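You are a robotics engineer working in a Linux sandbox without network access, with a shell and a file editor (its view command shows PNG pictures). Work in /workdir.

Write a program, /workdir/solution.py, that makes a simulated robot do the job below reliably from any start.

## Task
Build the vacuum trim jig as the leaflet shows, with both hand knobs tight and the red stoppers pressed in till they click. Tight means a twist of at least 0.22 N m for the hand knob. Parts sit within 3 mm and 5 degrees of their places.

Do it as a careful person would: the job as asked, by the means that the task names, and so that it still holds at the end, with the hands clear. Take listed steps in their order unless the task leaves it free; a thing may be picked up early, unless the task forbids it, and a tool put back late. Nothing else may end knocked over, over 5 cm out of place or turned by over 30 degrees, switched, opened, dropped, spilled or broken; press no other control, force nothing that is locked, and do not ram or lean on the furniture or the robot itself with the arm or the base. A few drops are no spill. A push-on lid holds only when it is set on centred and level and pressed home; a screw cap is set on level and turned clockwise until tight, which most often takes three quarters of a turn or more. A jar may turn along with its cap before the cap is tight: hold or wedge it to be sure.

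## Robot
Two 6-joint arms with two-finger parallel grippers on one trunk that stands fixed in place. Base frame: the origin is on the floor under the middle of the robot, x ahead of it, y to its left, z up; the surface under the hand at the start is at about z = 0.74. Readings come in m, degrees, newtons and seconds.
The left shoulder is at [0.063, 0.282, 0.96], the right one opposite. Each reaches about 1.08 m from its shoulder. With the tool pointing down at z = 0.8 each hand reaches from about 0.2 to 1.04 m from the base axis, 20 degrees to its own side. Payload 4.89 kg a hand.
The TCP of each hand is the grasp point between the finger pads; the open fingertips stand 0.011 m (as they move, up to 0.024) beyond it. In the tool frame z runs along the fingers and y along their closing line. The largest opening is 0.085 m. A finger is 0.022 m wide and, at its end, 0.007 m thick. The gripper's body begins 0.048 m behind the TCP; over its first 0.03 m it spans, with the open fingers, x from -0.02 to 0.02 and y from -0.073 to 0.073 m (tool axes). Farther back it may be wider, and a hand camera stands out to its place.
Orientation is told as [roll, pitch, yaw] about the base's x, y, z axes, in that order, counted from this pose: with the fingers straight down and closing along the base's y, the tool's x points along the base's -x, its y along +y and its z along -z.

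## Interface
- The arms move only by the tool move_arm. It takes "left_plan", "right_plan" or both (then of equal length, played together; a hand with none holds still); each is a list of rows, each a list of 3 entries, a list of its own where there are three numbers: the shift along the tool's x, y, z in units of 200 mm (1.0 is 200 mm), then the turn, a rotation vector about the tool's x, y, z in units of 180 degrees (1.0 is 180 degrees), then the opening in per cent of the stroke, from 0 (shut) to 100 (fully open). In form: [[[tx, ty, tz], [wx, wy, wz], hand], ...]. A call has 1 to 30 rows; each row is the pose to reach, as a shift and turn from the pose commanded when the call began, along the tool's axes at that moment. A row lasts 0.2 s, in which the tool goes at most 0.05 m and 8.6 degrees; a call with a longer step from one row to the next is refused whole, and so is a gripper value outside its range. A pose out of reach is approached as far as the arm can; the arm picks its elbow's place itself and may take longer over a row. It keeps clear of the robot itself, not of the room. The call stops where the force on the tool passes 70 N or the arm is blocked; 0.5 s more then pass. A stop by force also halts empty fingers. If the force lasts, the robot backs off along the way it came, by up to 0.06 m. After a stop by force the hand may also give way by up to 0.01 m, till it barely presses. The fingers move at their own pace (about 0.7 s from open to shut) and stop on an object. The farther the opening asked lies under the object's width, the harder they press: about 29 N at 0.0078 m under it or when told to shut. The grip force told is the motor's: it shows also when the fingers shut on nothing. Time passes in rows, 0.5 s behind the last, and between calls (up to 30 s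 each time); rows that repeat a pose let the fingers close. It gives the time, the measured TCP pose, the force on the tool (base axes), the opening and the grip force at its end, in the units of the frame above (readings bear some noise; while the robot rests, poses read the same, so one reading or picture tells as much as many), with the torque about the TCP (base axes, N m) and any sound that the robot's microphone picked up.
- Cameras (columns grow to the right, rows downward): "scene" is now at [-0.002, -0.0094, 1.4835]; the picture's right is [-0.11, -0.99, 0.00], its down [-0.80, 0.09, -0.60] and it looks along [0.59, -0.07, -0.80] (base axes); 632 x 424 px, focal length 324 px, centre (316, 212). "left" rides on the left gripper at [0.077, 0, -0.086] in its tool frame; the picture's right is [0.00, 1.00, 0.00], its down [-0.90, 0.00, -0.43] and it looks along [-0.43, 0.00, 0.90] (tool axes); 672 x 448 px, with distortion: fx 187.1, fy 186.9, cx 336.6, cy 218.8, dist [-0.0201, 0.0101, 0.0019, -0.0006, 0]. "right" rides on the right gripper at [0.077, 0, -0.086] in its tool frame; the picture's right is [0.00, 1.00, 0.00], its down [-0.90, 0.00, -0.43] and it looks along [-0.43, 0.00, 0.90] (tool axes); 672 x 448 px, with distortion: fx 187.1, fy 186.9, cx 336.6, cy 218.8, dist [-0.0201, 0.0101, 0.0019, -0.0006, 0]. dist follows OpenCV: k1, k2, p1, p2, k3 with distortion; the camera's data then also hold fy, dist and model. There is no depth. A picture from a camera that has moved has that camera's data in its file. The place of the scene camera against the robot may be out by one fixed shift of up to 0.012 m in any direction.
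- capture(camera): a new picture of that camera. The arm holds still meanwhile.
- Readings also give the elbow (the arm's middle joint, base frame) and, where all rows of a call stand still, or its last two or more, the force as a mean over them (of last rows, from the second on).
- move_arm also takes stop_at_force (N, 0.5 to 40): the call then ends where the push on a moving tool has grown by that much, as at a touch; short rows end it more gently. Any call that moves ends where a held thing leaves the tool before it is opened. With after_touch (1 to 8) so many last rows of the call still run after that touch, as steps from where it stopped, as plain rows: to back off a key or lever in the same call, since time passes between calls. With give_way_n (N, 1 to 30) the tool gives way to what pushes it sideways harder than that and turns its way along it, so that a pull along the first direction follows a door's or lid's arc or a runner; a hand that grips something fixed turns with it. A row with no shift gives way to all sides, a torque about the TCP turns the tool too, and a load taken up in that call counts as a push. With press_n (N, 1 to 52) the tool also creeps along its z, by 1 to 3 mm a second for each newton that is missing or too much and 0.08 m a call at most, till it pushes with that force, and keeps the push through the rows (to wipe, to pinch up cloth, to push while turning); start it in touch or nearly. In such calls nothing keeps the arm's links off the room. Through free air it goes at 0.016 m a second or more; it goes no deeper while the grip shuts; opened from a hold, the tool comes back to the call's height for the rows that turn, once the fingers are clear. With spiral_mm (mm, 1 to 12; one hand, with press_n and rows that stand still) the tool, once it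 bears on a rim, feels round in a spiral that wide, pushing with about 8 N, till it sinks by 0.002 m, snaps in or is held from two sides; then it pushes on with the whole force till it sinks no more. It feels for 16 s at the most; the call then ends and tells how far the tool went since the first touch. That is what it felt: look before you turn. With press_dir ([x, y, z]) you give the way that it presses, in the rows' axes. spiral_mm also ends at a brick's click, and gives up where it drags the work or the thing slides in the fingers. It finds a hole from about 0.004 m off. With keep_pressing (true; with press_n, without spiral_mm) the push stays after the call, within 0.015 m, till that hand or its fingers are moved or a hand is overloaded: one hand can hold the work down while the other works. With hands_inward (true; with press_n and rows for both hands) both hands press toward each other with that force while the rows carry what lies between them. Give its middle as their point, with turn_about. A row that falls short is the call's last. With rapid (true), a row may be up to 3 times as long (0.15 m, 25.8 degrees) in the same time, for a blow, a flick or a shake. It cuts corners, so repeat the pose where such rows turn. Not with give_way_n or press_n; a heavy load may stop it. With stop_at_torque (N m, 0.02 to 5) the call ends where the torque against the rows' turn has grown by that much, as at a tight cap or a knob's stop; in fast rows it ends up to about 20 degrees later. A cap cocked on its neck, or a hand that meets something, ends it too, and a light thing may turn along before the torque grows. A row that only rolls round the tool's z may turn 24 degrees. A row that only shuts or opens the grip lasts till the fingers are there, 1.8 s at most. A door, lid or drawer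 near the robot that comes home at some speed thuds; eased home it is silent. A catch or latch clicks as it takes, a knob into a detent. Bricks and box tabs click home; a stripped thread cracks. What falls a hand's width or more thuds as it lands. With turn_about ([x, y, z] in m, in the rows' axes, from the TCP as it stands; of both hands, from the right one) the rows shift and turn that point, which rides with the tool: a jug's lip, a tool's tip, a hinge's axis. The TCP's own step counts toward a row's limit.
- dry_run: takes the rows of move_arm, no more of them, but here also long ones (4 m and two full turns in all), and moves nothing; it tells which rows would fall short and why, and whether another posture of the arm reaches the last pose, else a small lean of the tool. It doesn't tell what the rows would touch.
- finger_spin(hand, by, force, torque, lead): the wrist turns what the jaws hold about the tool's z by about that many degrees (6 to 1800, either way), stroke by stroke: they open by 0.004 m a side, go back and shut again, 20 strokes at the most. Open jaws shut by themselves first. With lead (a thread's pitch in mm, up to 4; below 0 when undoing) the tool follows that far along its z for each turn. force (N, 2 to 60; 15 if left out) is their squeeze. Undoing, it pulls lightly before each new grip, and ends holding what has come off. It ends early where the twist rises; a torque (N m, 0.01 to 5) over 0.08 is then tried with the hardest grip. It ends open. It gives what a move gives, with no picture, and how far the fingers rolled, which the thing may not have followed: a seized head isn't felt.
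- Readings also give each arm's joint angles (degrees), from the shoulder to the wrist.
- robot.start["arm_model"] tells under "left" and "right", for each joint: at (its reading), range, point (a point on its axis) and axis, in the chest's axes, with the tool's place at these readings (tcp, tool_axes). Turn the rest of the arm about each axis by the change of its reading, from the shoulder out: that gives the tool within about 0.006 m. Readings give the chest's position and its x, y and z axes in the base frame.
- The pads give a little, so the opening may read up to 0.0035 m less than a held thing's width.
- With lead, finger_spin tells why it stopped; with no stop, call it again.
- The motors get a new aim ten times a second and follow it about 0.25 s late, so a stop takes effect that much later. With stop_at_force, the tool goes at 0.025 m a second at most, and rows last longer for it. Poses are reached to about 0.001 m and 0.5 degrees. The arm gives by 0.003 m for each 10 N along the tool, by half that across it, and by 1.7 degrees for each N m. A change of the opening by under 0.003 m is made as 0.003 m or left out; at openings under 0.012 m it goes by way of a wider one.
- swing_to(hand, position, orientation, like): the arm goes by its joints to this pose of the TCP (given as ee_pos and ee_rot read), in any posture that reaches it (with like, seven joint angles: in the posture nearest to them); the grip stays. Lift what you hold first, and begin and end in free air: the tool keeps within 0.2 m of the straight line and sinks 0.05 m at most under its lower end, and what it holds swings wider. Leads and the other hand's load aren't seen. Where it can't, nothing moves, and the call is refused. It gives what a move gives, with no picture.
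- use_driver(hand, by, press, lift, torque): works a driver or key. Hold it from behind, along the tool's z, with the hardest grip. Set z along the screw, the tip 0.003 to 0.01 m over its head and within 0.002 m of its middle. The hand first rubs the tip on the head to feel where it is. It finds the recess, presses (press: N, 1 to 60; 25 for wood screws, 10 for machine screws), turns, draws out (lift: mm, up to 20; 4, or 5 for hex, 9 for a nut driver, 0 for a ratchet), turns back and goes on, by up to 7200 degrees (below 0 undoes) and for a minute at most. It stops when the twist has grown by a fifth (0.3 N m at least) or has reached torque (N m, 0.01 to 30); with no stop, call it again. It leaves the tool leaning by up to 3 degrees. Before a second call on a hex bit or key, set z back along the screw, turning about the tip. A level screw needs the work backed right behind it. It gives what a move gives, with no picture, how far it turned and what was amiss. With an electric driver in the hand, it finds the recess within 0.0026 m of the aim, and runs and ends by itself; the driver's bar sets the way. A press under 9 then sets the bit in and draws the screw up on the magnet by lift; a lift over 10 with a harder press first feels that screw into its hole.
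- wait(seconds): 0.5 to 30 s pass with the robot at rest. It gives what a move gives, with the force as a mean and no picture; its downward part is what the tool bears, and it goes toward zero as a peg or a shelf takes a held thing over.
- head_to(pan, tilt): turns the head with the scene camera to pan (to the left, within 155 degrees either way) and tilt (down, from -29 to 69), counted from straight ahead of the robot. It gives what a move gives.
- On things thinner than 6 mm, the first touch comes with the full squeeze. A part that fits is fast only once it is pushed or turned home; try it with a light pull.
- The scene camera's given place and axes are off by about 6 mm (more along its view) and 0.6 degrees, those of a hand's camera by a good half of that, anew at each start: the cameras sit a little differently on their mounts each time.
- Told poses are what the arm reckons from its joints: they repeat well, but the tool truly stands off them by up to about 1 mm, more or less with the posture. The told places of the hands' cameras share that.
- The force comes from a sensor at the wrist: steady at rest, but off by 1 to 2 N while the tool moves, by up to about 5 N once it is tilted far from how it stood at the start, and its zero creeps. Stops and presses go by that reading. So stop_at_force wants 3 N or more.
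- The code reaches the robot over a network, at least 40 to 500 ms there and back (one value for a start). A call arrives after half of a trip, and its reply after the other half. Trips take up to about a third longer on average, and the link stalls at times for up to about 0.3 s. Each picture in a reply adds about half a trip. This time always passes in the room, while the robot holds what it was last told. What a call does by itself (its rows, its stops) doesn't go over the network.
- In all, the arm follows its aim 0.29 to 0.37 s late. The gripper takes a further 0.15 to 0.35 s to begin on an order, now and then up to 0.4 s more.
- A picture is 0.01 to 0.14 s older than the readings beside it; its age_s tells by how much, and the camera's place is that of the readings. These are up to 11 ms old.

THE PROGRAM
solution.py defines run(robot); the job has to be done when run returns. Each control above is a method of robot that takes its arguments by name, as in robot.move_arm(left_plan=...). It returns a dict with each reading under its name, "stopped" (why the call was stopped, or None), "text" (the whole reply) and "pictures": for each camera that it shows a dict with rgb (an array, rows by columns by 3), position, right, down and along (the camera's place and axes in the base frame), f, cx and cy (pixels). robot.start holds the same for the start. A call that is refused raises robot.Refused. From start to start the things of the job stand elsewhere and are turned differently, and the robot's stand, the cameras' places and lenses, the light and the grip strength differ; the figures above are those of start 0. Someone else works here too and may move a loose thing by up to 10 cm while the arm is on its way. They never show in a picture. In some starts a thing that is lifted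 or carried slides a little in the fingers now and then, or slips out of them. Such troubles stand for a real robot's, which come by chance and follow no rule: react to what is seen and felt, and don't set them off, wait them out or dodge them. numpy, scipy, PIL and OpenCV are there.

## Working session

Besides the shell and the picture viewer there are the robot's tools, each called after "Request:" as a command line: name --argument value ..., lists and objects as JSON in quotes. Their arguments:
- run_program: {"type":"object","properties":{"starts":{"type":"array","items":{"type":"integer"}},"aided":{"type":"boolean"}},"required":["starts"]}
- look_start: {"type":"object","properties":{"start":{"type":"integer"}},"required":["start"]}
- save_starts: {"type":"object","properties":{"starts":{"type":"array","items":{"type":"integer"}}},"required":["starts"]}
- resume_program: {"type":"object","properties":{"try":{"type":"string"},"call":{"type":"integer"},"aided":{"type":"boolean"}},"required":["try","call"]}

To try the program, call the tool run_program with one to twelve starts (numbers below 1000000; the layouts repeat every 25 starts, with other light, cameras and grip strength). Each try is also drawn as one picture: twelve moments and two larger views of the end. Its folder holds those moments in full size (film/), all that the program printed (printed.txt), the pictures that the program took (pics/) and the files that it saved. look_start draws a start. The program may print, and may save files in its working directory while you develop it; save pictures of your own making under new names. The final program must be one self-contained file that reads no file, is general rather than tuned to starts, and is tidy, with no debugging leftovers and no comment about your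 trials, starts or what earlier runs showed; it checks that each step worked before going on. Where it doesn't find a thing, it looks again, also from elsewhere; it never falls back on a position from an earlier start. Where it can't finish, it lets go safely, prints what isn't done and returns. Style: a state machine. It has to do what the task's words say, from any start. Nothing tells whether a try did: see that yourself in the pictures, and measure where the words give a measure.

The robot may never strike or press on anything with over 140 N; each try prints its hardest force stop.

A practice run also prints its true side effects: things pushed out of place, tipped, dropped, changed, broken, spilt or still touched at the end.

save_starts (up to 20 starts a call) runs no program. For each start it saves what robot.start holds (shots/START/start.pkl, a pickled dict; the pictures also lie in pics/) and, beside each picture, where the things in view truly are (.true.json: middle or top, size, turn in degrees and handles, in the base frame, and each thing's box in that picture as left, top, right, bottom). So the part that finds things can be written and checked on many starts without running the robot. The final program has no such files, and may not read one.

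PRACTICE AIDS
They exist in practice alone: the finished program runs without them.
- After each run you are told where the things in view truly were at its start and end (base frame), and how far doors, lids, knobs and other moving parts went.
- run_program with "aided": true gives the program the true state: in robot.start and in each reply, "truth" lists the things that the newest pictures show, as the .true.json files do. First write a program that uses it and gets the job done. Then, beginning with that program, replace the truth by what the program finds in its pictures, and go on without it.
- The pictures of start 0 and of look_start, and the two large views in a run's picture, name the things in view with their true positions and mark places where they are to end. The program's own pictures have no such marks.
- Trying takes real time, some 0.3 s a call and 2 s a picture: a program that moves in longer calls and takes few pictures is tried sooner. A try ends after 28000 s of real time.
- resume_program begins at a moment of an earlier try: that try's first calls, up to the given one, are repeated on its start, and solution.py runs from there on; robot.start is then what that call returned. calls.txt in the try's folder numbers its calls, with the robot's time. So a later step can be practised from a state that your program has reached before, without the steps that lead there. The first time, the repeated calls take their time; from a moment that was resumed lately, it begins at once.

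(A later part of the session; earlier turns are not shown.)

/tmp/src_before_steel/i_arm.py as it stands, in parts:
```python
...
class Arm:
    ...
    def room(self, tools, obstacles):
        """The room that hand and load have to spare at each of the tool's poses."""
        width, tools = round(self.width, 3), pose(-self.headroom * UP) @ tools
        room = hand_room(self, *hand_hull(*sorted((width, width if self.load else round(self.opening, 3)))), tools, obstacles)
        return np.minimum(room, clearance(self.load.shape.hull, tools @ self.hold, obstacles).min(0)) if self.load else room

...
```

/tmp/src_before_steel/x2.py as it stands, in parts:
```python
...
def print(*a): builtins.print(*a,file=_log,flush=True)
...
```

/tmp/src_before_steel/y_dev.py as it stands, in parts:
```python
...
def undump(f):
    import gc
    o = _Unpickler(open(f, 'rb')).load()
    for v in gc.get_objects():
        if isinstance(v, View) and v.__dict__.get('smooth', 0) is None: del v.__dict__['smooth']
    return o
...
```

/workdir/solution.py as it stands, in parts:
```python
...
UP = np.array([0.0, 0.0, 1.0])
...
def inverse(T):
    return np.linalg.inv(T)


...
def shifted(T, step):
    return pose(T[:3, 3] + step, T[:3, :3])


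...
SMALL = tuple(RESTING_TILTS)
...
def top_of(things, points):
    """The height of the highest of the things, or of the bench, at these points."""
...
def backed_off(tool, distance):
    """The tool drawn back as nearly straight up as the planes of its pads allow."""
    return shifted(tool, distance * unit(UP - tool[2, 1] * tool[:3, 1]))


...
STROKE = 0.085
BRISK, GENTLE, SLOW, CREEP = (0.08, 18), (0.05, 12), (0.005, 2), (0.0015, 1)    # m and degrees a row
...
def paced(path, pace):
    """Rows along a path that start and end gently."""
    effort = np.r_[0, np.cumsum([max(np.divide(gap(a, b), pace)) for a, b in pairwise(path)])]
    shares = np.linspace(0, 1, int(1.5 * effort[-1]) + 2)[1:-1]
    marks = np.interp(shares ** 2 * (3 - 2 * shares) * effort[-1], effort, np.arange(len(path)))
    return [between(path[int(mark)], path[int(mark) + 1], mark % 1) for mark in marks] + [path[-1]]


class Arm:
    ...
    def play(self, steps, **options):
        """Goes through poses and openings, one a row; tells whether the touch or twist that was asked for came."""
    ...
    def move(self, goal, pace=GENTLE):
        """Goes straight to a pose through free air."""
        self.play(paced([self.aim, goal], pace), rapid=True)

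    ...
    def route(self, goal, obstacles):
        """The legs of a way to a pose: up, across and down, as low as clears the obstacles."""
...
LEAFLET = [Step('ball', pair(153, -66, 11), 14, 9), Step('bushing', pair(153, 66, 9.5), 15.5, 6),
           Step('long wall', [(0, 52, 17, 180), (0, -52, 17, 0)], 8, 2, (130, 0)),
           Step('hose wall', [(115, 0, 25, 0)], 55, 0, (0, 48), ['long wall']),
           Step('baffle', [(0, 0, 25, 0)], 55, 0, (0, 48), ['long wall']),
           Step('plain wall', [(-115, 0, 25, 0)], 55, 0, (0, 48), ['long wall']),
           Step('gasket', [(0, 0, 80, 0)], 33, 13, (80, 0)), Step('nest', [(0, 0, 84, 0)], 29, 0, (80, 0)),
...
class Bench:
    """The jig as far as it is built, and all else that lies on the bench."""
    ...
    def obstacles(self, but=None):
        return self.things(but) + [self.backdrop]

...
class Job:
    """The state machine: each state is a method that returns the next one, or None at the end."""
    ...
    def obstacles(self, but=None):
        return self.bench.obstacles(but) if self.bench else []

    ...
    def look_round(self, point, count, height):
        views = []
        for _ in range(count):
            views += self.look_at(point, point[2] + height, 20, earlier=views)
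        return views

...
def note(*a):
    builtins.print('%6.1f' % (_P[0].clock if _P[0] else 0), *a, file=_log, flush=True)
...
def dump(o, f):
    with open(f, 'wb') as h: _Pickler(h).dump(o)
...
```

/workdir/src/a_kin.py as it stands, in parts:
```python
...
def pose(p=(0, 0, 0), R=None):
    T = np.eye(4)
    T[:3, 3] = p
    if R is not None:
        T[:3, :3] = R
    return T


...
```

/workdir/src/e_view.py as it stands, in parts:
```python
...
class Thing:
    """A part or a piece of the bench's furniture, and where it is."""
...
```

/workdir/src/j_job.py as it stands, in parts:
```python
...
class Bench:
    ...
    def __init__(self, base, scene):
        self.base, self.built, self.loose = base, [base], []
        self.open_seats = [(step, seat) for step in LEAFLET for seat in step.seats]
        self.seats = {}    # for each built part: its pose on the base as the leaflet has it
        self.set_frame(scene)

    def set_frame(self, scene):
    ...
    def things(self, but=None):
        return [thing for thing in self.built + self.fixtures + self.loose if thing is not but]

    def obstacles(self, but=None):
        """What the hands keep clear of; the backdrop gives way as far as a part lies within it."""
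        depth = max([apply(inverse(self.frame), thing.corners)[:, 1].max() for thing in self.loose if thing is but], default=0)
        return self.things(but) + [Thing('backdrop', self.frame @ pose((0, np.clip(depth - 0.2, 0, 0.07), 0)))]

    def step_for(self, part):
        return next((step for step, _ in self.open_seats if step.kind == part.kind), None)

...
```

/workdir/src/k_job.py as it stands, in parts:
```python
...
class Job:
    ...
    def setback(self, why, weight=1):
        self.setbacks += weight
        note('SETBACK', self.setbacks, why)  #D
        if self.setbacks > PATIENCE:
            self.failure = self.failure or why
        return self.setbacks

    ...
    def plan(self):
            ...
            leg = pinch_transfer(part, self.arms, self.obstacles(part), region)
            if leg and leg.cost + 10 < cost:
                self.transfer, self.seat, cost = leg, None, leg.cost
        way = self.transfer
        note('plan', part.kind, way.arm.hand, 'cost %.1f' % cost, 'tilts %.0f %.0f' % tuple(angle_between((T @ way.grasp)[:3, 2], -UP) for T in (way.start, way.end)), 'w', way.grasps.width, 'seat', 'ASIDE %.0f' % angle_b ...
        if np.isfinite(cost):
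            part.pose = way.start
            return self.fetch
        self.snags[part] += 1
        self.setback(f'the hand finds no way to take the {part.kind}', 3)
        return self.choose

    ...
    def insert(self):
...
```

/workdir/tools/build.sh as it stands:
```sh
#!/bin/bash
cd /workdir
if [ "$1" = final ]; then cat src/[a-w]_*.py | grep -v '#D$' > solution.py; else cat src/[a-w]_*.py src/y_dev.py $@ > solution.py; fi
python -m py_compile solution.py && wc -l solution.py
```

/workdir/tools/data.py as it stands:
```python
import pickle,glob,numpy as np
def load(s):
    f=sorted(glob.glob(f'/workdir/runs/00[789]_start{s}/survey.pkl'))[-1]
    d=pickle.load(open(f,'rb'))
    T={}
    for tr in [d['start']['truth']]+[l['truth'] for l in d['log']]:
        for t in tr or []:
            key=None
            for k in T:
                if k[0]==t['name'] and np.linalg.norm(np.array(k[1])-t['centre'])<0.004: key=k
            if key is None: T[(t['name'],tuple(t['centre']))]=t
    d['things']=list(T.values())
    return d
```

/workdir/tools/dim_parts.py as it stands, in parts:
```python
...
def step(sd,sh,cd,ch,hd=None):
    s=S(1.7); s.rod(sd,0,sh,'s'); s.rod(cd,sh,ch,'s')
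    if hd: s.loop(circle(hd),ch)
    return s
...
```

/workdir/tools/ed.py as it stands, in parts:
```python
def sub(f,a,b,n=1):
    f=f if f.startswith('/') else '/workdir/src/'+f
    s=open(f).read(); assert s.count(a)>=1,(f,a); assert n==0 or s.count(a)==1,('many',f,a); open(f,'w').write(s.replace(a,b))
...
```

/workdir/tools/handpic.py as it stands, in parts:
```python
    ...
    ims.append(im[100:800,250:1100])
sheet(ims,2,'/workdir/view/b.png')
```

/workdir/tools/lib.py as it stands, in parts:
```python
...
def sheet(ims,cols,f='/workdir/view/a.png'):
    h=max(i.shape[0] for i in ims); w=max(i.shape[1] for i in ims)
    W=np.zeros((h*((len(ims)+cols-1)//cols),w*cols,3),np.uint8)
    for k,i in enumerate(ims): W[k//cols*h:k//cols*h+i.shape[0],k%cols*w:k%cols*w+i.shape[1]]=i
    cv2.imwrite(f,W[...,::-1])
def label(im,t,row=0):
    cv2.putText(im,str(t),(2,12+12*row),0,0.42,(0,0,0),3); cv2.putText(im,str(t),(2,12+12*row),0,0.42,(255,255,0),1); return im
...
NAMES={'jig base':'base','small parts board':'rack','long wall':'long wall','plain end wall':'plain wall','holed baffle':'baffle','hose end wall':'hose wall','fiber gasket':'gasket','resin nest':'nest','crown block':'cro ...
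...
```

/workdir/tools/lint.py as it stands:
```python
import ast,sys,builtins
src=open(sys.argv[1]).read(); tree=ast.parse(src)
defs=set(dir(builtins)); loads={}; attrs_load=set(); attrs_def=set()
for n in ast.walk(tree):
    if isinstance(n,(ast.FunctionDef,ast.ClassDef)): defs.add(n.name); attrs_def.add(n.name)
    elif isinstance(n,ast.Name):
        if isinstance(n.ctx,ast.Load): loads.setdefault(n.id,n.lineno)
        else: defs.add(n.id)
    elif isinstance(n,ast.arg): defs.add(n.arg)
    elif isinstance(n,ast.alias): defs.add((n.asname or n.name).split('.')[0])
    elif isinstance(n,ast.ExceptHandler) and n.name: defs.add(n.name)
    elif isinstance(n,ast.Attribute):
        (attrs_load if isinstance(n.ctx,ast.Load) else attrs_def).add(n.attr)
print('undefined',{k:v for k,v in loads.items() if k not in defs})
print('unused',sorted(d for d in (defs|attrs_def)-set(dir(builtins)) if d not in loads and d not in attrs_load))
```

```bash
cd /workdir; cat tools/ed.py; cat tools/lib.py | head -80; cat tools/t_plan.py; ls tools; ls runs | tail -20; python - <<'E'
import json,glob
f=sorted(glob.glob('shots/0/pics/*scene*.true.json'))[0]
d=json.load(open(f)); print(type(d)); 
for t in (d if isinstance(d,list) else d.get('things',[]))[:6]: print(t)
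E
```

```text
def sub(f,a,b,n=1):
    f=f if f.startswith('/') else '/workdir/src/'+f
    s=open(f).read(); assert s.count(a)>=1,(f,a); assert n==0 or s.count(a)==1,('many',f,a); open(f,'w').write(s.replace(a,b))
def between(f,a,b,new):
    f='/workdir/src/'+f; s=open(f).read(); i=s.index(a); j=len(s) if b is None else s.index(b,i); open(f,'w').write(s[:i]+new+s[j:])
import sys,glob,pickle,time
sys.path.insert(0,'/workdir/tools')
for _f in sorted(glob.glob('/workdir/src/[a-w]_*.py')): exec(compile(open(_f).read(),_f,'exec'))
from data import load
def note(*a): pass
np.set_printoptions(precision=2,suppress=True,linewidth=170)
def draw(view,things,scale=2,crop=None,colour=(0,255,0),mask=False,occl=True):
    im=view.rgb.copy()
    if mask: im[view.open==0]=im[view.open==0]//2+np.array([0,0,100],np.uint8)
    x0,y0,x1,y1=crop or (0,0,im.shape[1],im.shape[0])
    im=cv2.warpAffine(im,np.array([[scale,0,(0.5-x0)*scale-0.5],[0,scale,(0.5-y0)*scale-0.5]],float),(int((x1-x0)*scale),int((y1-y0)*scale)),flags=cv2.INTER_CUBIC)
    for i,(shape,T) in enumerate([(t.shape,t.pose) for t in things]):
        p,a,l=(q[0] for q in shape.outline(apply(inverse(T),view.eye)[None]))
        P=apply(T,p[l>0])
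        if occl: P=P[~hidden_by(things[:i]+things[i+1:],P,view.eye)]
        uv=view.project(P); uv=uv[view.shows(uv)]
        for u in (uv+0.5-(x0,y0))*scale-0.5: cv2.circle(im,(int(round(u[0])),int(round(u[1]))),0 if scale<3 else 1,colour,-1)
    return im
def sheet(ims,cols,f='/workdir/view/a.png'):
    h=max(i.shape[0] for i in ims); w=max(i.shape[1] for i in ims)
    W=np.zeros((h*((len(ims)+cols-1)//cols),w*cols,3),np.uint8)
    for k,i in enumerate(ims): W[k//cols*h:k//cols*h+i.shape[0],k%cols*w:k%cols*w+i.shape[1]]=i
    cv2.imwrite(f,W[...,::-1])
def label(im,t,row=0):
    cv2.putText(im,str(t),(2,12+12*row),0,0.42,(0,0,0),3); cv2.putText(im,str(t),(2,12+12*row),0,0.42,(255,255,0),1); return im
def truth_base(d):
    b=[t for t in d['things'] if t['name']=='jig base'][0]; return flat_pose(*b['centre'][:2],TABLE,b['yaw'])
def calibrated(s,tags=('survey','calib')):
    d=load(s); M=pickle.load(open('/workdir/view/mounts.pkl','rb')); cams={h:Camera() for h in HANDS}; vs=[]
    for h in HANDS:
        if (s,h) in M: cams[h].mount=M[s,h]
    vs=[View(l['pic'],cams[l['cam']],0.0853) for l in d['log'] if l['tag'] in tags]
    d['views']=vs; d['cams']=cams; d['base']=M[s,'baseleft']; d['bench']=d['base']@flat_pose(0,0,0,180*(s==3))
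    for c in cams.values():
        if any(v.camera is c for v in vs): c.balance([v for v in vs if v.camera is c],Region(d['bench'],(-.45,.45),(-.26,.2)).points(0.02).reshape(-1,3))
    return d
def crop_at(v,P,mm=32,px=160):
    uv=v.project(np.array(P)); 
    if not v.shows(uv): return None
    r=np.linalg.norm(v.eye-P); z=unit(np.array(P)-v.eye); x=unit(np.cross(z,UP+1e-6)); y=np.cross(z,x)
    g=(np.arange(px)-px/2+0.5)/px*2*mm*1e-3
    X=np.array(P)+g[None,:,None]*x+g[:,None,None]*y
    return cv2.remap(v.rgb,np.float32(v.project(X)),None,cv2.INTER_CUBIC)
NAMES={'jig base':'base','small parts board':'rack','long wall':'long wall','plain end wall':'plain wall','holed baffle':'baffle','hose end wall':'hose wall','fiber gasket':'gasket','resin nest':'nest','crown block':'crown','tooling ball':'ball','hand knob':'knob','flanged bushing':'bushing','port stopper':'stopper','spacer ring':'ring','dowel pin':'dowel'}
def truth_poses(d):
    out=[]
    for t in d['things']:
        if t['name'] in NAMES and t['tilt']==0:
            T=flat_pose(*t['centre'][:2],t['foot_top_z'][0],t['yaw'])
            if t['name']=='hose end wall': T=T@pose((-0.011,0,0))
            if t['name']=='jig base': T=d['base']
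            out.append((NAMES[t['name']],T))
    if not any(k=='rack' for k,T in out): out.append(('rack',d['base']@pose((0,-0.172,0))))
    return out

def truth_err(d,th):
    best=None
    for t in d['things']:
        if NAMES.get(t['name'])==th.kind:
            e=(th.middle-t['centre'])*1e3
            if best is None or np.linalg.norm(e)<best[0]: best=(np.linalg.norm(e),wrap(yaw_of(th.pose)-t['yaw']),angle_between(th.pose[:3,2],UP)-t['tilt'])
    return best or (999,0,0)
from lib import *
import lib
class R:
    Refused=KeyError
def make(s):
    d=calibrated(s); r=R(); r.start=d['start']; job=Job(r)
    job.arms=[a for a in job.arms if np.linalg.norm((a.kinematics.shoulder-d['base'][:3,3])[:2])<0.97]
    W=[Thing(*k) for f in('big','small') for k in pickle.load(open(f'/workdir/view/{f}{s}.pkl','rb'))]
    for t in W:
        if t.kind in SMALL and t.corners[:,2].min()<TABLE and abs(t.pose[2,2])<0.9: t.pose=shifted(t.pose,(TABLE-t.corners[:,2].min())*UP)
    b=Bench.__new__(Bench); b.base=next(t for t in W if t.kind=='base'); b.built=[b.base]; b.frame=d['bench']; pass
    b.fixtures=[t for t in W if t.kind in('leaflet','rest')]; b.loose=[t for t in W if t.kind not in('base','leaflet','rest')]; b.seats={}
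    b.open_seats=[(step, seat) for step in LEAFLET for seat in step.seats]; job.bench=b
    return job
if __name__=='__main__':
  for s in map(int,sys.argv[1:]):
    job=make(s); b=job.bench; t0=time.time(); line=''; hop=0; slow=0
    while b.open_seats:
        step=job.step=b.open_seats[0][0]; mine=[t for t in b.loose if t.kind==step.kind]
        if not mine: line+=' | no '+step.kind; b.open_seats.pop(0); continue
        t1=time.time(); job.setbacks=0; job.failure=None; job.choose(); th=job.part; early=th.kind!=step.kind; line+=' EARLY'*early
        nxt=job.plan(); tr=job.transfer; slow=max(slow,time.time()-t1); kind=th.kind
        tl=lambda T:angle_between((T@tr.grasp)[:3,2],-UP)
        relay=job.seat is None
        if tr.cost>5.5 or relay: line+=' | %s %s %.1f t%.0f/%.0f'%(kind,tr.arm.hand[0],tr.cost,tl(tr.start),tl(tr.end))+(' R%.0f>%.0f'%(angle_between(tr.start[:3,2],UP),angle_between(tr.end[:3,2],UP)) if relay else '')
        if nxt!=job.fetch or hop>4:
            line+=' BAD'
            if early or job.snags[th]<2 and len(mine)>1 and hop<=4: continue
            job.seat=b.open_seats[0][1]; th.pose=b.base.pose@job.seat; b.build_in(th,job.seat,job.seat); hop=0; continue
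        if relay:
            hop+=1; th.pose=tr.end; tilt=angle_between(th.pose[:3,2],UP); want=min(RESTING_TILTS.get(kind,(0,)),key=lambda t:abs(t-tilt))
            if abs(want-tilt)>3 and kind in SMALL:
                line+=' falls%d'%want
                if kind=='knob': th.pose=pose(th.pose[:3,3],turn('z',40)@turn('x',want))
                else: ax=unit(np.cross(UP,th.pose[:3,2])); th.pose=pose(th.pose[:3,3],from_rotvec(ax*np.radians(want-tilt))@th.pose[:3,:3])
            th.pose=shifted(th.pose,(TABLE-th.corners[:,2].min())*UP); continue
        hop=0; th.pose=shifted(tr.end,-job.drop*UP); b.build_in(th,job.seat,job.seat)
        if kind=='nest':
            tools=[pose(apply(b.base.pose, seat[:3, 3] + 0.055 * UP), FINGERS_DOWN) for st, seat in b.open_seats if st.kind == 'knob']
            sh=shift_into_reach(b.base,b.frame[:3,3],np.array(tools),job.arms,[t for t in job.obstacles() if t not in b.built])
            if sh.any(): line+=' | shift %.0f'%(np.linalg.norm(sh)*1e3); b.move_jig(shifted(b.base.pose,sh))
    print(s,'%.0fs/%.0f'%(time.time()-t0,slow),line,flush=True)
build.sh
cal0.py
calall.py
col0.py
col1.py
crops0.py
data.py
dim_base.py
dim_parts.py
dims.py
ed.py
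geo.py
handpic.py
leaf.py
lg.sh
lib.py
lint.py
mont.py
odd.py
ortho0.py
pk.py
see.py
survey.py
t_bad.py
t_base.py
t_big.py
t_big2.py
t_cal.py
t_fetch.py
t_nov.py
t_one.py
t_plan.py
t_seat.py
t_small.py
t_small2.py
t_small3.py
t_why.py
020_start20
021_start20
022_start20
023_start20
024_start20
025_start20
026_start20
027_start20
028_start20
029_start20
030_start20
031_start20
032_start20
033_start20
034_start20
035_start20
036_start106
036_start109
036_start111
036_start115
<class 'dict'>
{'name': 'jig base', 'centre': [0.815, 0.033, 0.797], 'size': [0.35, 0.19, 0.113], 'yaw': -135.0, 'tilt': 0, 'foot_top_z': [0.74, 0.853], 'box': [220, 108, 338, 190]}
{'name': 'long wall', 'centre': [1.017, 0.231, 0.771], 'size': [0.26, 0.016, 0.063], 'yaw': 130.0, 'tilt': 0, 'foot_top_z': [0.74, 0.803], 'box': [184, 82, 249, 132]}
{'name': 'long wall', 'centre': [0.97, 0.194, 0.771], 'size': [0.26, 0.016, 0.063], 'yaw': 131.0, 'tilt': 0, 'foot_top_z': [0.74, 0.803], 'box': [194, 89, 261, 140]}
{'name': 'plain end wall', 'centre': [0.705, -0.23, 0.767], 'size': [0.015, 0.097, 0.055], 'yaw': -81.0, 'tilt': 0, 'foot_top_z': [0.74, 0.795], 'box': [356, 142, 374, 176]}
{'name': 'holed baffle', 'centre': [0.656, -0.186, 0.767], 'size': [0.015, 0.097, 0.055], 'yaw': 143.0, 'tilt': 0, 'foot_top_z': [0.74, 0.795], 'box': [338, 158, 370, 186]}
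{'name': 'hose end wall', 'centre': [0.809, -0.329, 0.767], 'size': [0.037, 0.097, 0.055], 'yaw': 124.0, 'tilt': 0, 'foot_top_z': [0.74, 0.795], 'box': [377, 118, 405, 147]}
```

```bash
cd /workdir; export OMP_NUM_THREADS=1 OPENBLAS_NUM_THREADS=1; cat > /tmp/p.py <<'E'
import sys; sys.path.insert(0,'/workdir/tools')
from ed import *
sub('j_job.py','''        self.seats = {}    # for each built part: its pose on the base as the leaflet has it
''','''        self.seats = {}       # for each built part: its pose on the base as the leaflet has it
        self.cramped = set()    # parts that no grasp was found for
''')
sub('j_job.py','''the backdrop gives way as far as a part lies within it."""''','''the backdrop gives way as far as a part lies within it, or needs more room."""''')
sub('j_job.py','''        return self.things(but) + [Thing('backdrop', self.frame @ pose((0, np.clip(depth - 0.2, 0, 0.07), 0)))]''',
'''        depth = np.clip(depth - 0.2, 0, 0.07) + 0.03 * (but in self.cramped)
        return self.things(but) + [Thing('backdrop', self.frame @ pose((0, depth, 0)))]''')
sub('k_job.py','''        self.snags[part] += 1
        self.setback(f'the hand finds no way''','''        self.snags[part] += 1
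        bench.cramped.add(part)
        self.setback(f'the hand finds no way''')
sub('/workdir/tools/t_plan.py','b.seats={}','b.seats={}; b.cramped=set()')
sub('/workdir/tools/t_plan.py',"job.snags[th]<2 and len(mine)>1 and hop<=4","job.snags[th]<2 and hop<=4")
E
python /tmp/p.py; python tools/t_plan.py 21
```

```text
21 50s/6  | plain wall l inf t50/50 BAD | plain wall r 4.2 t30/30 R0>0 | knob l 6.5 t15/63 R180>102 | knob r 5.7 t42/60 R102>0 | knob l 3.2 t34/12 R89>102 | knob r 5.5 t57/45 R102>0
```

View /workdir/shots/21/pics/000_scene.png

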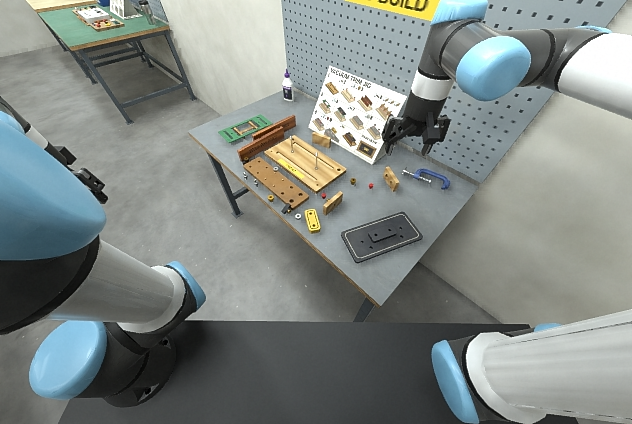

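```bash
cd /workdir; export OMP_NUM_THREADS=1 OPENBLAS_NUM_THREADS=1; cat > src/x7.py <<'E'

# experiment: drop every large part, and take pictures of it
Bench.foreseen = lambda self, part: []
_rng = np.random.default_rng(int(time.time()) % 100000 + os.getpid())
def _choose(self):
    if not hasattr(self, 'todo'):
        order = [s.kind for s in LEAFLET]
        self.todo = sorted([t for t in self.bench.loose if t.kind not in SMALL + ('rack',)], key=lambda t: order.index(t.kind))
    self.failure, self.setbacks, self.hints = None, 0, []
    if not self.todo: return self.finish
    self.part = self.todo.pop(0); self.step = self.bench.step_for(self.part)
    return self.plan
def _carry(self):
    arm, part = self.arm, self.part
    goal = shifted(self.transfer.end, (self.step.entry - self.drop + 0.012) * UP) @ inverse(arm.hold)
    rows = [r for leg in arm.route(goal, self.obstacles(part)) for r in paced(leg, GENTLE)]
    k = min(int(_rng.choice([3, 4, 5, 6, 7, 8, 9, 11])), len(rows) - 3)
    arm.play(rows[:k] + [arm.width + 0.03] + rows[k:k + 2], rapid=True)
    spot = (rows[k + 1] @ arm.hold @ pose(part.shape.middle))[:3, 3]; last = part.pose
    note('dropped', part.kind, k, spot)
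    arm.load = None; self.bench.loose.remove(part)
    arm.opening = STROKE
    arm.move(backed_off(arm.aim, 0.04), SLOW)
    for a in self.arms: a.headroom = 0.085
    spot = np.r_[spot[:2], top_of(self.bench.built, spot[None])[0] + 0.015]
    views = self.look_round(spot, 3, 0.08)
    truth = _P[0].truth
    more = self.look_round(spot, 2, 0.2)
    dump((views + more, self.bench.things(), part.kind, spot, last, truth, _P[0].truth, self.bench.frame), 'drop_%04d.pkl' % _P[0].calls)
    return self.choose
def _named(f, name):
    f.__name__ = name; setattr(Job, name, f)
_named(_choose, 'choose'); _named(_carry, 'carry'); Job.set_aside = _carry
SAVE_AT = ()
E
tools/build.sh src/x7.py; python tools/lint.py solution.py
```

```text
2606 solution.py
undefined {}
unused ['_', '__getattr__', '__init__', 'gloss', 'persistent_id', 'persistent_load', 'pics', 'wrap']
```

Request:
run_program --starts '[0,12,17,24]' --aided true

```text
start 0: the program ran to its end; ended at 380 s after 199 calls; force stops 0; side effects: none; picture: runs/037_start0/film.png
truly, at the start (base frame, m): jig base middle [0.815, 0.033, 0.797], turned -135.0 degrees; long wall middle [1.017, 0.231, 0.771], turned 130.0 degrees; long wall middle [0.97, 0.194, 0.771], turned 131.0 degrees; plain end wall middle [0.705, -0.23, 0.767], turned -81.0 degrees; holed baffle middle [0.656, -0.186, 0.767], turned 143.0 degrees; hose end wall middle [0.809, -0.329, 0.767], turned 124.0 degrees; fiber gasket middle [1.074, 0.363, 0.756], turned -48.0 degrees; resin nest middle [0.451, -0.245, 0.754], turned 109.0 degrees; crown block middle [0.513, -0.05, 0.751], turned -132.0 degrees; dowel pin middle [0.69, 0.244, 0.757], turned -81.0 degrees; spacer ring middle [0.783, 0.273, 0.764], turned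 -126.0 degrees; tooling ball middle [0.545, 0.017, 0.748], turned 130.0 degrees; flanged bushing middle [0.562, 0.107, 0.752], turned 157.0 degrees; dowel pin middle [0.815, 0.312, 0.757], turned -36.0 degrees; spacer ring middle [0.833, 0.246, 0.764], turned -132.0 degrees; tooling ball middle [0.501, 0.046, 0.76], turned -36.0 degrees
truly, at the end (base frame, m): jig base middle [0.815, 0.033, 0.797], turned -135.0 degrees; long wall middle [0.966, 0.23, 0.748], turned 151.0 degrees; long wall middle [0.829, 0.102, 0.796], turned -159.0 degrees; plain end wall middle [0.7, -0.23, 0.755], turned 72.0 degrees; holed baffle middle [0.711, -0.176, 0.747], turned -97.0 degrees; hose end wall middle [0.774, -0.349, 0.757], turned 122.0 degrees; fiber gasket middle [0.926, 0.228, 0.763], turned 18.0 degrees; resin nest middle [0.451, -0.245, 0.754], turned 110.0 degrees; crown block middle [0.674, -0.008, 0.776], turned -138.0 degrees; dowel pin middle [0.69, 0.244, 0.757], turned -81.0 degrees; spacer ring middle [0.783, 0.273, 0.764], turned -126.0 degrees; tooling ball middle [0.545, 0.017, 0.748], turned 130.0 degrees; flanged bushing middle [0.562, 0.107, 0.752], turned 157.0 degrees; dowel pin middle [0.815, 0.312, 0.757], turned -36.0 degrees; spacer ring middle [0.809, 0.332, 0.745], turned -34.0 degrees; tooling ball middle [0.501, 0.046, 0.76], turned -36.0 degrees

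start 12: the program ran to its end; ended at 314 s after 159 calls; force stops 0; side effects: none; picture: runs/037_start12/film.png
truly, at the start (base frame, m): jig base middle [0.815, 0.033, 0.797], turned -135.0 degrees; long wall middle [0.982, 0.248, 0.771], turned 138.0 degrees; long wall middle [0.924, 0.23, 0.771], turned -52.0 degrees; plain end wall middle [0.641, -0.268, 0.767], turned 138.0 degrees; holed baffle middle [0.651, -0.17, 0.767], turned 147.0 degrees; hose end wall middle [0.745, -0.285, 0.767], turned -81.0 degrees; fiber gasket middle [1.102, 0.323, 0.756], turned -21.0 degrees; resin nest middle [0.416, -0.227, 0.754], turned 57.0 degrees; crown block middle [0.554, -0.052, 0.751], turned 20.0 degrees; dowel pin middle [0.54, 0.08, 0.757], turned -6.0 degrees; spacer ring middle [0.71, 0.273, 0.745], turned -65.0 degrees; tooling ball middle [0.611, 0.172, 0.76], turned 103.0 degrees; flanged bushing middle [0.615, -0.117, 0.752], turned -63.0 degrees; dowel pin middle [0.533, 0.114, 0.757], turned 44.0 degrees; spacer ring middle [0.782, 0.358, 0.745], turned -17.0 degrees; tooling ball middle [0.866, 0.381, 0.76], turned -83.0 degrees
truly, at the end (base frame, m): jig base middle [0.815, 0.033, 0.797], turned -135.0 degrees; long wall middle [1.001, 0.271, 0.756], turned 141.0 degrees; long wall middle [0.931, 0.228, 0.748], turned -40.0 degrees; plain end wall middle [0.702, -0.191, 0.773], turned 107.0 degrees; holed baffle middle [0.658, -0.154, 0.767], turned 141.0 degrees; hose end wall middle [0.734, -0.23, 0.756], turned 107.0 degrees; fiber gasket middle [1.104, 0.323, 0.76], turned -23.0 degrees; resin nest middle [0.459, -0.198, 0.766], turned 73.0 degrees; crown block middle [0.554, -0.052, 0.751], turned 20.0 degrees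; dowel pin middle [0.54, 0.08, 0.757], turned -6.0 degrees; tooling ball middle [0.611, 0.172, 0.76], turned 103.0 degrees; flanged bushing middle [0.615, -0.117, 0.752], turned -63.0 degrees; dowel pin middle [0.533, 0.114, 0.757], turned 44.0 degrees; flanged bushing middle [0.665, 0.211, 0.752], turned -132.0 degrees; hand knob middle [0.657, 0.152, 0.774], turned -135.0 degrees; port stopper middle [0.635, 0.011, 0.748], turned -165.0 degrees

start 17: the program ran to its end; ended at 396 s after 198 calls; force stops 0; side effects: none; picture: runs/037_start17/film.png
truly, at the start (base frame, m): jig base middle [0.815, 0.104, 0.797], turned -135.0 degrees; long wall middle [0.976, 0.356, 0.771], turned -45.0 degrees; long wall middle [1.005, 0.263, 0.771], turned -43.0 degrees; plain end wall middle [0.741, -0.203, 0.767], turned 87.0 degrees; holed baffle middle [0.614, -0.096, 0.767], turned 134.0 degrees; hose end wall middle [0.583, -0.018, 0.767], turned 112.0 degrees; fiber gasket middle [1.09, 0.44, 0.756], turned -64.0 degrees; resin nest middle [0.511, -0.185, 0.754], turned -42.0 degrees; crown block middle [0.513, 0.02, 0.751], turned -139.0 degrees; dowel pin middle [0.741, 0.388, 0.757], turned 117.0 degrees; spacer ring middle [0.627, 0.268, 0.745], turned 50.0 degrees; tooling ball middle [0.883, 0.388, 0.76], turned -93.0 degrees; flanged bushing middle [0.511, 0.115, 0.752], turned -164.0 degrees; dowel pin middle [0.652, 0.292, 0.757], turned 157.0 degrees; spacer ring middle [0.936, 0.049, 0.745], turned 50.0 degrees; tooling ball middle [0.77, 0.268, 0.765], turned -135.0 degrees
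truly, at the end (base frame, m): jig base middle [0.815, 0.104, 0.797], turned -135.0 degrees; long wall middle [0.978, 0.357, 0.771], turned -44.0 degrees; long wall middle [0.905, 0.14, 0.796], turned 17.0 degrees; plain end wall middle [0.677, -0.107, 0.788], turned 80.0 degrees; holed baffle middle [0.638, -0.074, 0.767], turned 139.0 degrees; hose end wall middle [0.611, -0.011, 0.767], turned 110.0 degrees; fiber gasket middle [1.086, 0.438, 0.756], turned -65.0 degrees; resin nest middle [0.513, -0.185, 0.754], turned -41.0 degrees; crown block middle [0.571, 0.04, 0.761], turned -145.0 degrees; dowel pin middle [0.741, 0.388, 0.757], turned 117.0 degrees; spacer ring middle [0.627, 0.268, 0.745], turned 50.0 degrees; tooling ball middle [0.883, 0.388, 0.76], turned -93.0 degrees; flanged bushing middle [0.511, 0.115, 0.752], turned -164.0 degrees; dowel pin middle [0.652, 0.292, 0.757], turned 157.0 degrees; spacer ring middle [0.936, 0.049, 0.745], turned 50.0 degrees; tooling ball middle [0.77, 0.268, 0.765], turned -135.0 degrees

start 24: the program ran to its end; ended at 288 s after 154 calls; force stops 0; side effects: none; picture: runs/037_start24/film.png
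truly, at the start (base frame, m): jig base middle [0.851, -0.002, 0.797], turned -135.0 degrees; long wall middle [1.039, 0.231, 0.771], turned -45.0 degrees; long wall middle [0.976, 0.194, 0.771], turned -45.0 degrees; plain end wall middle [0.73, -0.228, 0.767], turned 152.0 degrees; holed baffle middle [0.682, -0.198, 0.767], turned 132.0 degrees; hose end wall middle [0.731, -0.387, 0.767], turned 165.0 degrees; fiber gasket middle [1.112, 0.342, 0.756], turned -53.0 degrees; resin nest middle [0.507, -0.281, 0.754], turned -40.0 degrees; crown block middle [0.56, -0.121, 0.751], turned -137.0 degrees; dowel pin middle [0.894, 0.228, 0.757], turned -140.0 degrees; spacer ring middle [0.579, 0.003, 0.745], turned -141.0 degrees; tooling ball middle [0.763, 0.24, 0.76], turned -11.0 degrees; flanged bushing middle [0.608, 0.09, 0.75], turned -104.0 degrees; dowel pin middle [0.917, 0.293, 0.757], turned 95.0 degrees; spacer ring middle [0.795, 0.147, 0.764], turned 43.0 degrees; tooling ball middle [0.863, 0.329, 0.76], turned 167.0 degrees
truly, at the end (base frame, m): jig base middle [0.851, -0.002, 0.797], turned -135.0 degrees; long wall middle [1.036, 0.234, 0.771], turned -45.0 degrees; long wall middle [0.964, 0.177, 0.771], turned -52.0 degrees; plain end wall middle [0.707, -0.213, 0.747], turned 139.0 degrees; holed baffle middle [0.66, -0.174, 0.747], turned 15.0 degrees; hose end wall middle [0.731, -0.299, 0.758], turned 130.0 degrees; fiber gasket middle [1.102, 0.318, 0.75], turned -55.0 degrees; resin nest middle [0.513, -0.278, 0.754], turned -41.0 degrees; crown block middle [0.56, -0.121, 0.751], turned -137.0 degrees; spacer ring middle [0.579, 0.003, 0.745], turned -141.0 degrees; tooling ball middle [0.763, 0.24, 0.76], turned -11.0 degrees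; flanged bushing middle [0.608, 0.09, 0.75], turned -104.0 degrees; spacer ring middle [0.795, 0.147, 0.764], turned 43.0 degrees; tooling ball middle [0.863, 0.329, 0.76], turned 167.0 degrees; flanged bushing middle [0.637, -0.084, 0.752], turned -103.0 degrees; hand knob middle [0.94, -0.122, 0.749], turned 108.0 degrees
```

```bash
cd /workdir; export OMP_NUM_THREADS=1 OPENBLAS_NUM_THREADS=1; for s in 0 12 17 24; do echo "--- $s"; grep -E "dropped|missing|UPSET|SETBACK|Trace|Error| plan " runs/037_start$s/log.txt | grep -v "==" | cut -c1-150; done; cat tools/pk.py; ls runs/037_start0 | head -40
```

```text
--- 0
  91.0 missing []
  91.0 plan long wall left cost 0.8 tilts 10 10 w 0.016 seat [  0. -52.  17.] drop 0.002
 137.2 dropped long wall 11 [0.79 0.08 0.84]
 154.3 plan long wall left cost 1.1 tilts 20 20 w 0.016 seat [  0. -52.  17.] drop 0.002
 166.2 dropped long wall 8 [0.89 0.14 0.84]
 184.0 plan hose wall right cost 1.0 tilts 10 10 w 0.015 seat [115.   0.  25.] drop 0.0
 200.8 dropped hose wall 3 [ 0.8  -0.31  0.84]
 219.3 plan baffle right cost 0.3 tilts 0 0 w 0.015 seat [ 0.  0. 25.] drop 0.0
 229.9 dropped baffle 9 [ 0.74 -0.06  0.9 ]
 248.4 plan plain wall left cost 0.7 tilts 10 10 w 0.015 seat [-115.    0.   25.] drop 0.0
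 265.2 dropped plain wall 7 [ 0.77 -0.12  0.9 ]
 282.0 plan gasket left cost 1.5 tilts 25 25 w 0.016 seat [ 0.  0. 80.] drop 0.004
 294.0 dropped gasket 11 [0.87 0.12 0.88]
 311.7 plan nest left cost 0.5 tilts 0 0 w 0.042 seat [ 0.  0. 84.] drop 0.0
 322.8 dropped nest 4 [ 0.47 -0.23  0.88]
 341.4 plan crown right cost 0.8 tilts 0 0 w 0.042 seat [  0.   0. 112.] drop 0.0
 358.9 dropped crown 9 [0.75 0.02 0.88]
--- 12
  94.2 missing []
  94.2 plan long wall left cost 0.7 tilts 10 10 w 0.016 seat [ 0. 52. 17.] drop 0.002
 140.9 dropped long wall 8 [0.89 0.13 0.9 ]
 159.2 plan long wall left cost 0.7 tilts 10 10 w 0.016 seat [  0. -52.  17.] drop 0.002
 161.8 SETBACK 1 the long wall is not where it was
 161.8 plan hose wall right cost 0.7 tilts 10 10 w 0.015 seat [115.   0.  25.] drop 0.0
 179.1 dropped hose wall 7 [ 0.73 -0.07  0.85]
 196.1 plan baffle right cost 0.3 tilts 0 0 w 0.015 seat [ 0.  0. 25.] drop 0.0
 207.7 dropped baffle 6 [ 0.69 -0.12  0.9 ]
 225.8 plan plain wall left cost 0.9 tilts 10 10 w 0.015 seat [-115.    0.   25.] drop 0.0
 243.3 dropped plain wall 7 [ 0.71 -0.16  0.9 ]
 260.6 plan gasket left cost 2.1 tilts 35 35 w 0.016 seat [ 0.  0. 80.] drop 0.004
 264.6 SETBACK 1 the gasket is not where it was
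 264.6 plan nest left cost 0.6 tilts 0 0 w 0.042 seat [ 0.  0. 84.] drop 0.0
 278.3 dropped nest 8 [ 0.49 -0.18  0.88]
 295.6 plan crown right cost 0.7 tilts 0 0 w 0.042 seat [  0.   0. 112.] drop 0.0
 307.3 SETBACK 1 the fingers did not get hold of the crown
--- 17
  92.4 missing []
  92.4 plan long wall left cost 0.5 tilts 10 10 w 0.016 seat [ 0. 52. 17.] drop 0.002
 138.2 dropped long wall 4 [0.97 0.34 0.9 ]
 160.5 plan long wall left cost 0.8 tilts 20 20 w 0.016 seat [ 0. 52. 17.] drop 0.002
 173.7 dropped long wall 11 [0.88 0.1  0.89]
 191.2 plan hose wall right cost 0.9 tilts 10 10 w 0.015 seat [115.   0.  25.] drop 0.0
 207.9 dropped hose wall 4 [ 0.59 -0.02  0.84]
 229.3 plan baffle left cost 0.3 tilts 0 0 w 0.015 seat [ 0.  0. 25.] drop 0.0
 246.3 dropped baffle 4 [ 0.63 -0.08  0.9 ]
 264.2 plan plain wall left cost 0.7 tilts 10 10 w 0.015 seat [-115.    0.   25.] drop 0.0
 275.6 dropped plain wall 8 [ 0.8  -0.05  0.9 ]
 300.0 plan gasket left cost 3.9 tilts 45 45 w 0.016 seat [ 0.  0. 80.] drop 0.004
 311.3 dropped gasket 3 [1.09 0.44 0.88]
 330.7 plan nest left cost 0.8 tilts 0 0 w 0.042 seat [ 0.  0. 84.] drop 0.0
 343.1 dropped nest 3 [ 0.52 -0.18  0.88]
 361.8 plan crown left cost 0.7 tilts 0 0 w 0.042 seat [  0.   0. 112.] drop 0.0
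 373.9 dropped crown 7 [0.67 0.06 0.88]
--- 24
  87.9 missing []
  87.9 plan long wall left cost 1.0 tilts 10 10 w 0.016 seat [  0. -52.  17.] drop 0.002
 133.7 dropped long wall 6 [0.93 0.15 0.9 ]
 150.9 plan long wall left cost 2.0 tilts 30 30 w 0.016 seat [  0. -52.  17.] drop 0.002
 160.9 dropped long wall 4 [1.02 0.22 0.9 ]
 179.0 plan hose wall right cost 0.9 tilts 10 10 w 0.015 seat [115.   0.  25.] drop 0.0
 195.3 dropped hose wall 9 [ 0.76 -0.12  0.85]
 212.5 plan baffle right cost 0.4 tilts 0 0 w 0.015 seat [ 0.  0. 25.] drop 0.0
 215.5 SETBACK 1 the baffle is not where it was
 215.5 plan plain wall left cost 1.4 tilts 20 20 w 0.015 seat [-115.    0.   25.] drop 0.0
 224.4 SETBACK 1 the plain wall is not where it was
 224.4 plan gasket left cost 4.1 tilts 45 45 w 0.016 seat [ 0.  0. 80.] drop 0.004
 236.3 dropped gasket 6 [1.07 0.29 0.87]
 253.9 plan nest left cost 1.1 tilts 10 10 w 0.042 seat [ 0.  0. 84.] drop 0.0
 265.7 dropped nest 5 [ 0.55 -0.25  0.88]
 283.3 plan crown left cost inf tilts 50 50 w 0.042 seat [  0.   0. 112.] drop 0.0
 283.3 SETBACK 3 the hand finds no way to take the crown
from lib import *
import os
os.chdir('/tmp'); exec(open('/workdir/src/y_dev.py').read().split('SAVE_AT =')[0].replace("open('log.txt', 'w')","None"))
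Thing.__module__='x'
def note(*a): pass
def seen(run,pat):
    return [(os.path.basename(f)[4:-4],*undump(f)) for p in pat.split(',') for f in sorted(glob.glob('/workdir/runs/%s*/see_%s*.pkl'%(run,p)))]
calls.txt
drop_0083.pkl
drop_0099.pkl
drop_0116.pkl
drop_0132.pkl
drop_0149.pkl
drop_0165.pkl
drop_0181.pkl
drop_0198.pkl
film
film.png
log.txt
pics
printed.txt
see_0066_survey.pkl
see_0069_fetch.pkl
see_0085_fetch.pkl
see_0102_fetch.pkl
see_0118_fetch.pkl
see_0135_fetch.pkl
see_0151_fetch.pkl
see_0167_fetch.pkl
see_0184_fetch.pkl
solution.py
```

```bash
cd /workdir; export OMP_NUM_THREADS=1 OPENBLAS_NUM_THREADS=1; cat > tools/drops.py <<'E'
from pk import *
def drops(pat='037*'):
    for f in sorted(glob.glob('/workdir/runs/%s/drop_*.pkl'%pat)):
        views,things,kind,spot,last,tr,tr2,frame=undump(f)
        yield f.split('start')[1].replace('/drop_0','/')[:-4],views,things,kind,spot,last,{(t['name'],tuple(t['centre'])):t for t in tr+tr2}.values(),frame
if __name__=='__main__':
    ims=[]
    for name,views,things,kind,spot,last,truth,frame in drops():
        ts=[t for t in truth if NAMES.get(t['name'])==kind]
        print(name,kind,len(views),[(np.round(np.subtract(t['centre'],spot)*1e3),t['tilt'],t['foot_top_z']) for t in ts])
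        ims.append(label(cv2.resize(views[0].rgb,(448,299),interpolation=cv2.INTER_AREA),name+' '+kind))
    sheet(ims[:12],4); sheet(ims[12:],4,'/workdir/view/b.png')
E
python tools/drops.py
```

```text
   0.0 began Sat Dec 26 15:43:01 2026
0/083 long wall 5 [(array([223., 152.,  -9.]), 0, [0.74, 0.803]), (array([35., 23., 16.]), 0, [0.765, 0.828])]
0/099 long wall 5 [(array([ 78.,  88., -32.]), 90, [0.74, 0.756]), (array([-59., -40.,  16.]), 0, [0.765, 0.828])]
0/116 hose wall 5 [(array([-30., -40.,   2.]), 42, [0.724, 0.79])]
0/132 baffle 5 [(array([ -34., -112.,  -33.]), 90, [0.74, 0.755])]
0/149 plain wall 5 [(array([ -70., -110.,  -25.]), 107, [0.74, 0.771])]
0/165 gasket 5 [(array([ 55., 109., -17.]), 5, [0.748, 0.777])]
0/181 nest 5 [(array([-18., -12.,  -1.]), 0, [0.74, 0.768])]
0/198 crown 5 [(array([-79., -24.,  -4.]), 0, [0.765, 0.787])]
12/083 long wall 5 [(array([110., 145., -24.]), 73, [0.74, 0.773]), (array([ 40., 102., -32.]), 90, [0.74, 0.756])]
12/102 hose wall 5 [(array([   6., -157.,  -24.]), 133, [0.724, 0.788])]
12/118 baffle 5 [(array([-27., -32.,  12.]), 0, [0.74, 0.795])]
12/135 plain wall 5 [(array([-12., -27.,  18.]), 86, [0.74, 0.806])]
12/153 nest 5 [(array([-30., -18.,  11.]), 5, [0.74, 0.791])]
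17/083 long wall 5 [(array([11., 22., 16.]), 0, [0.74, 0.803]), (array([ 38., -72.,  16.]), 0, [0.74, 0.803])]
17/099 long wall 5 [(array([103., 259.,  -9.]), 0, [0.74, 0.803]), (array([30., 42., 16.]), 0, [0.765, 0.828])]
17/116 hose wall 5 [(array([17.,  7., 12.]), 0, [0.74, 0.795])]
17/133 baffle 5 [(array([ 9.,  7., 12.]), 0, [0.74, 0.795])]
17/149 plain wall 5 [(array([-126.,  -57.,   33.]), 90, [0.74, 0.837])]
17/165 gasket 5 [(array([-1.,  0.,  1.]), 0, [0.754, 0.758])]
17/181 nest 5 [(array([-4., -4., -1.]), 0, [0.74, 0.768])]
17/197 crown 5 [(array([-95., -23., -19.]), 12, [0.74, 0.782])]
24/083 long wall 5 [(array([104.,  83.,  -9.]), 0, [0.74, 0.803]), (array([29., 29., -9.]), 0, [0.74, 0.803])]
24/099 long wall 5 [(array([13., 17., 16.]), 0, [0.74, 0.803]), (array([-59., -40.,  16.]), 0, [0.74, 0.803])]
24/116 hose wall 5 [(array([ 21., -96.,  -5.]), 90, [0.74, 0.809])]
24/137 gasket 5 [(array([31., 24., -5.]), 8, [0.74, 0.76])]
24/153 nest 5 [(array([-34., -30.,  -1.]), 0, [0.74, 0.768])]
```

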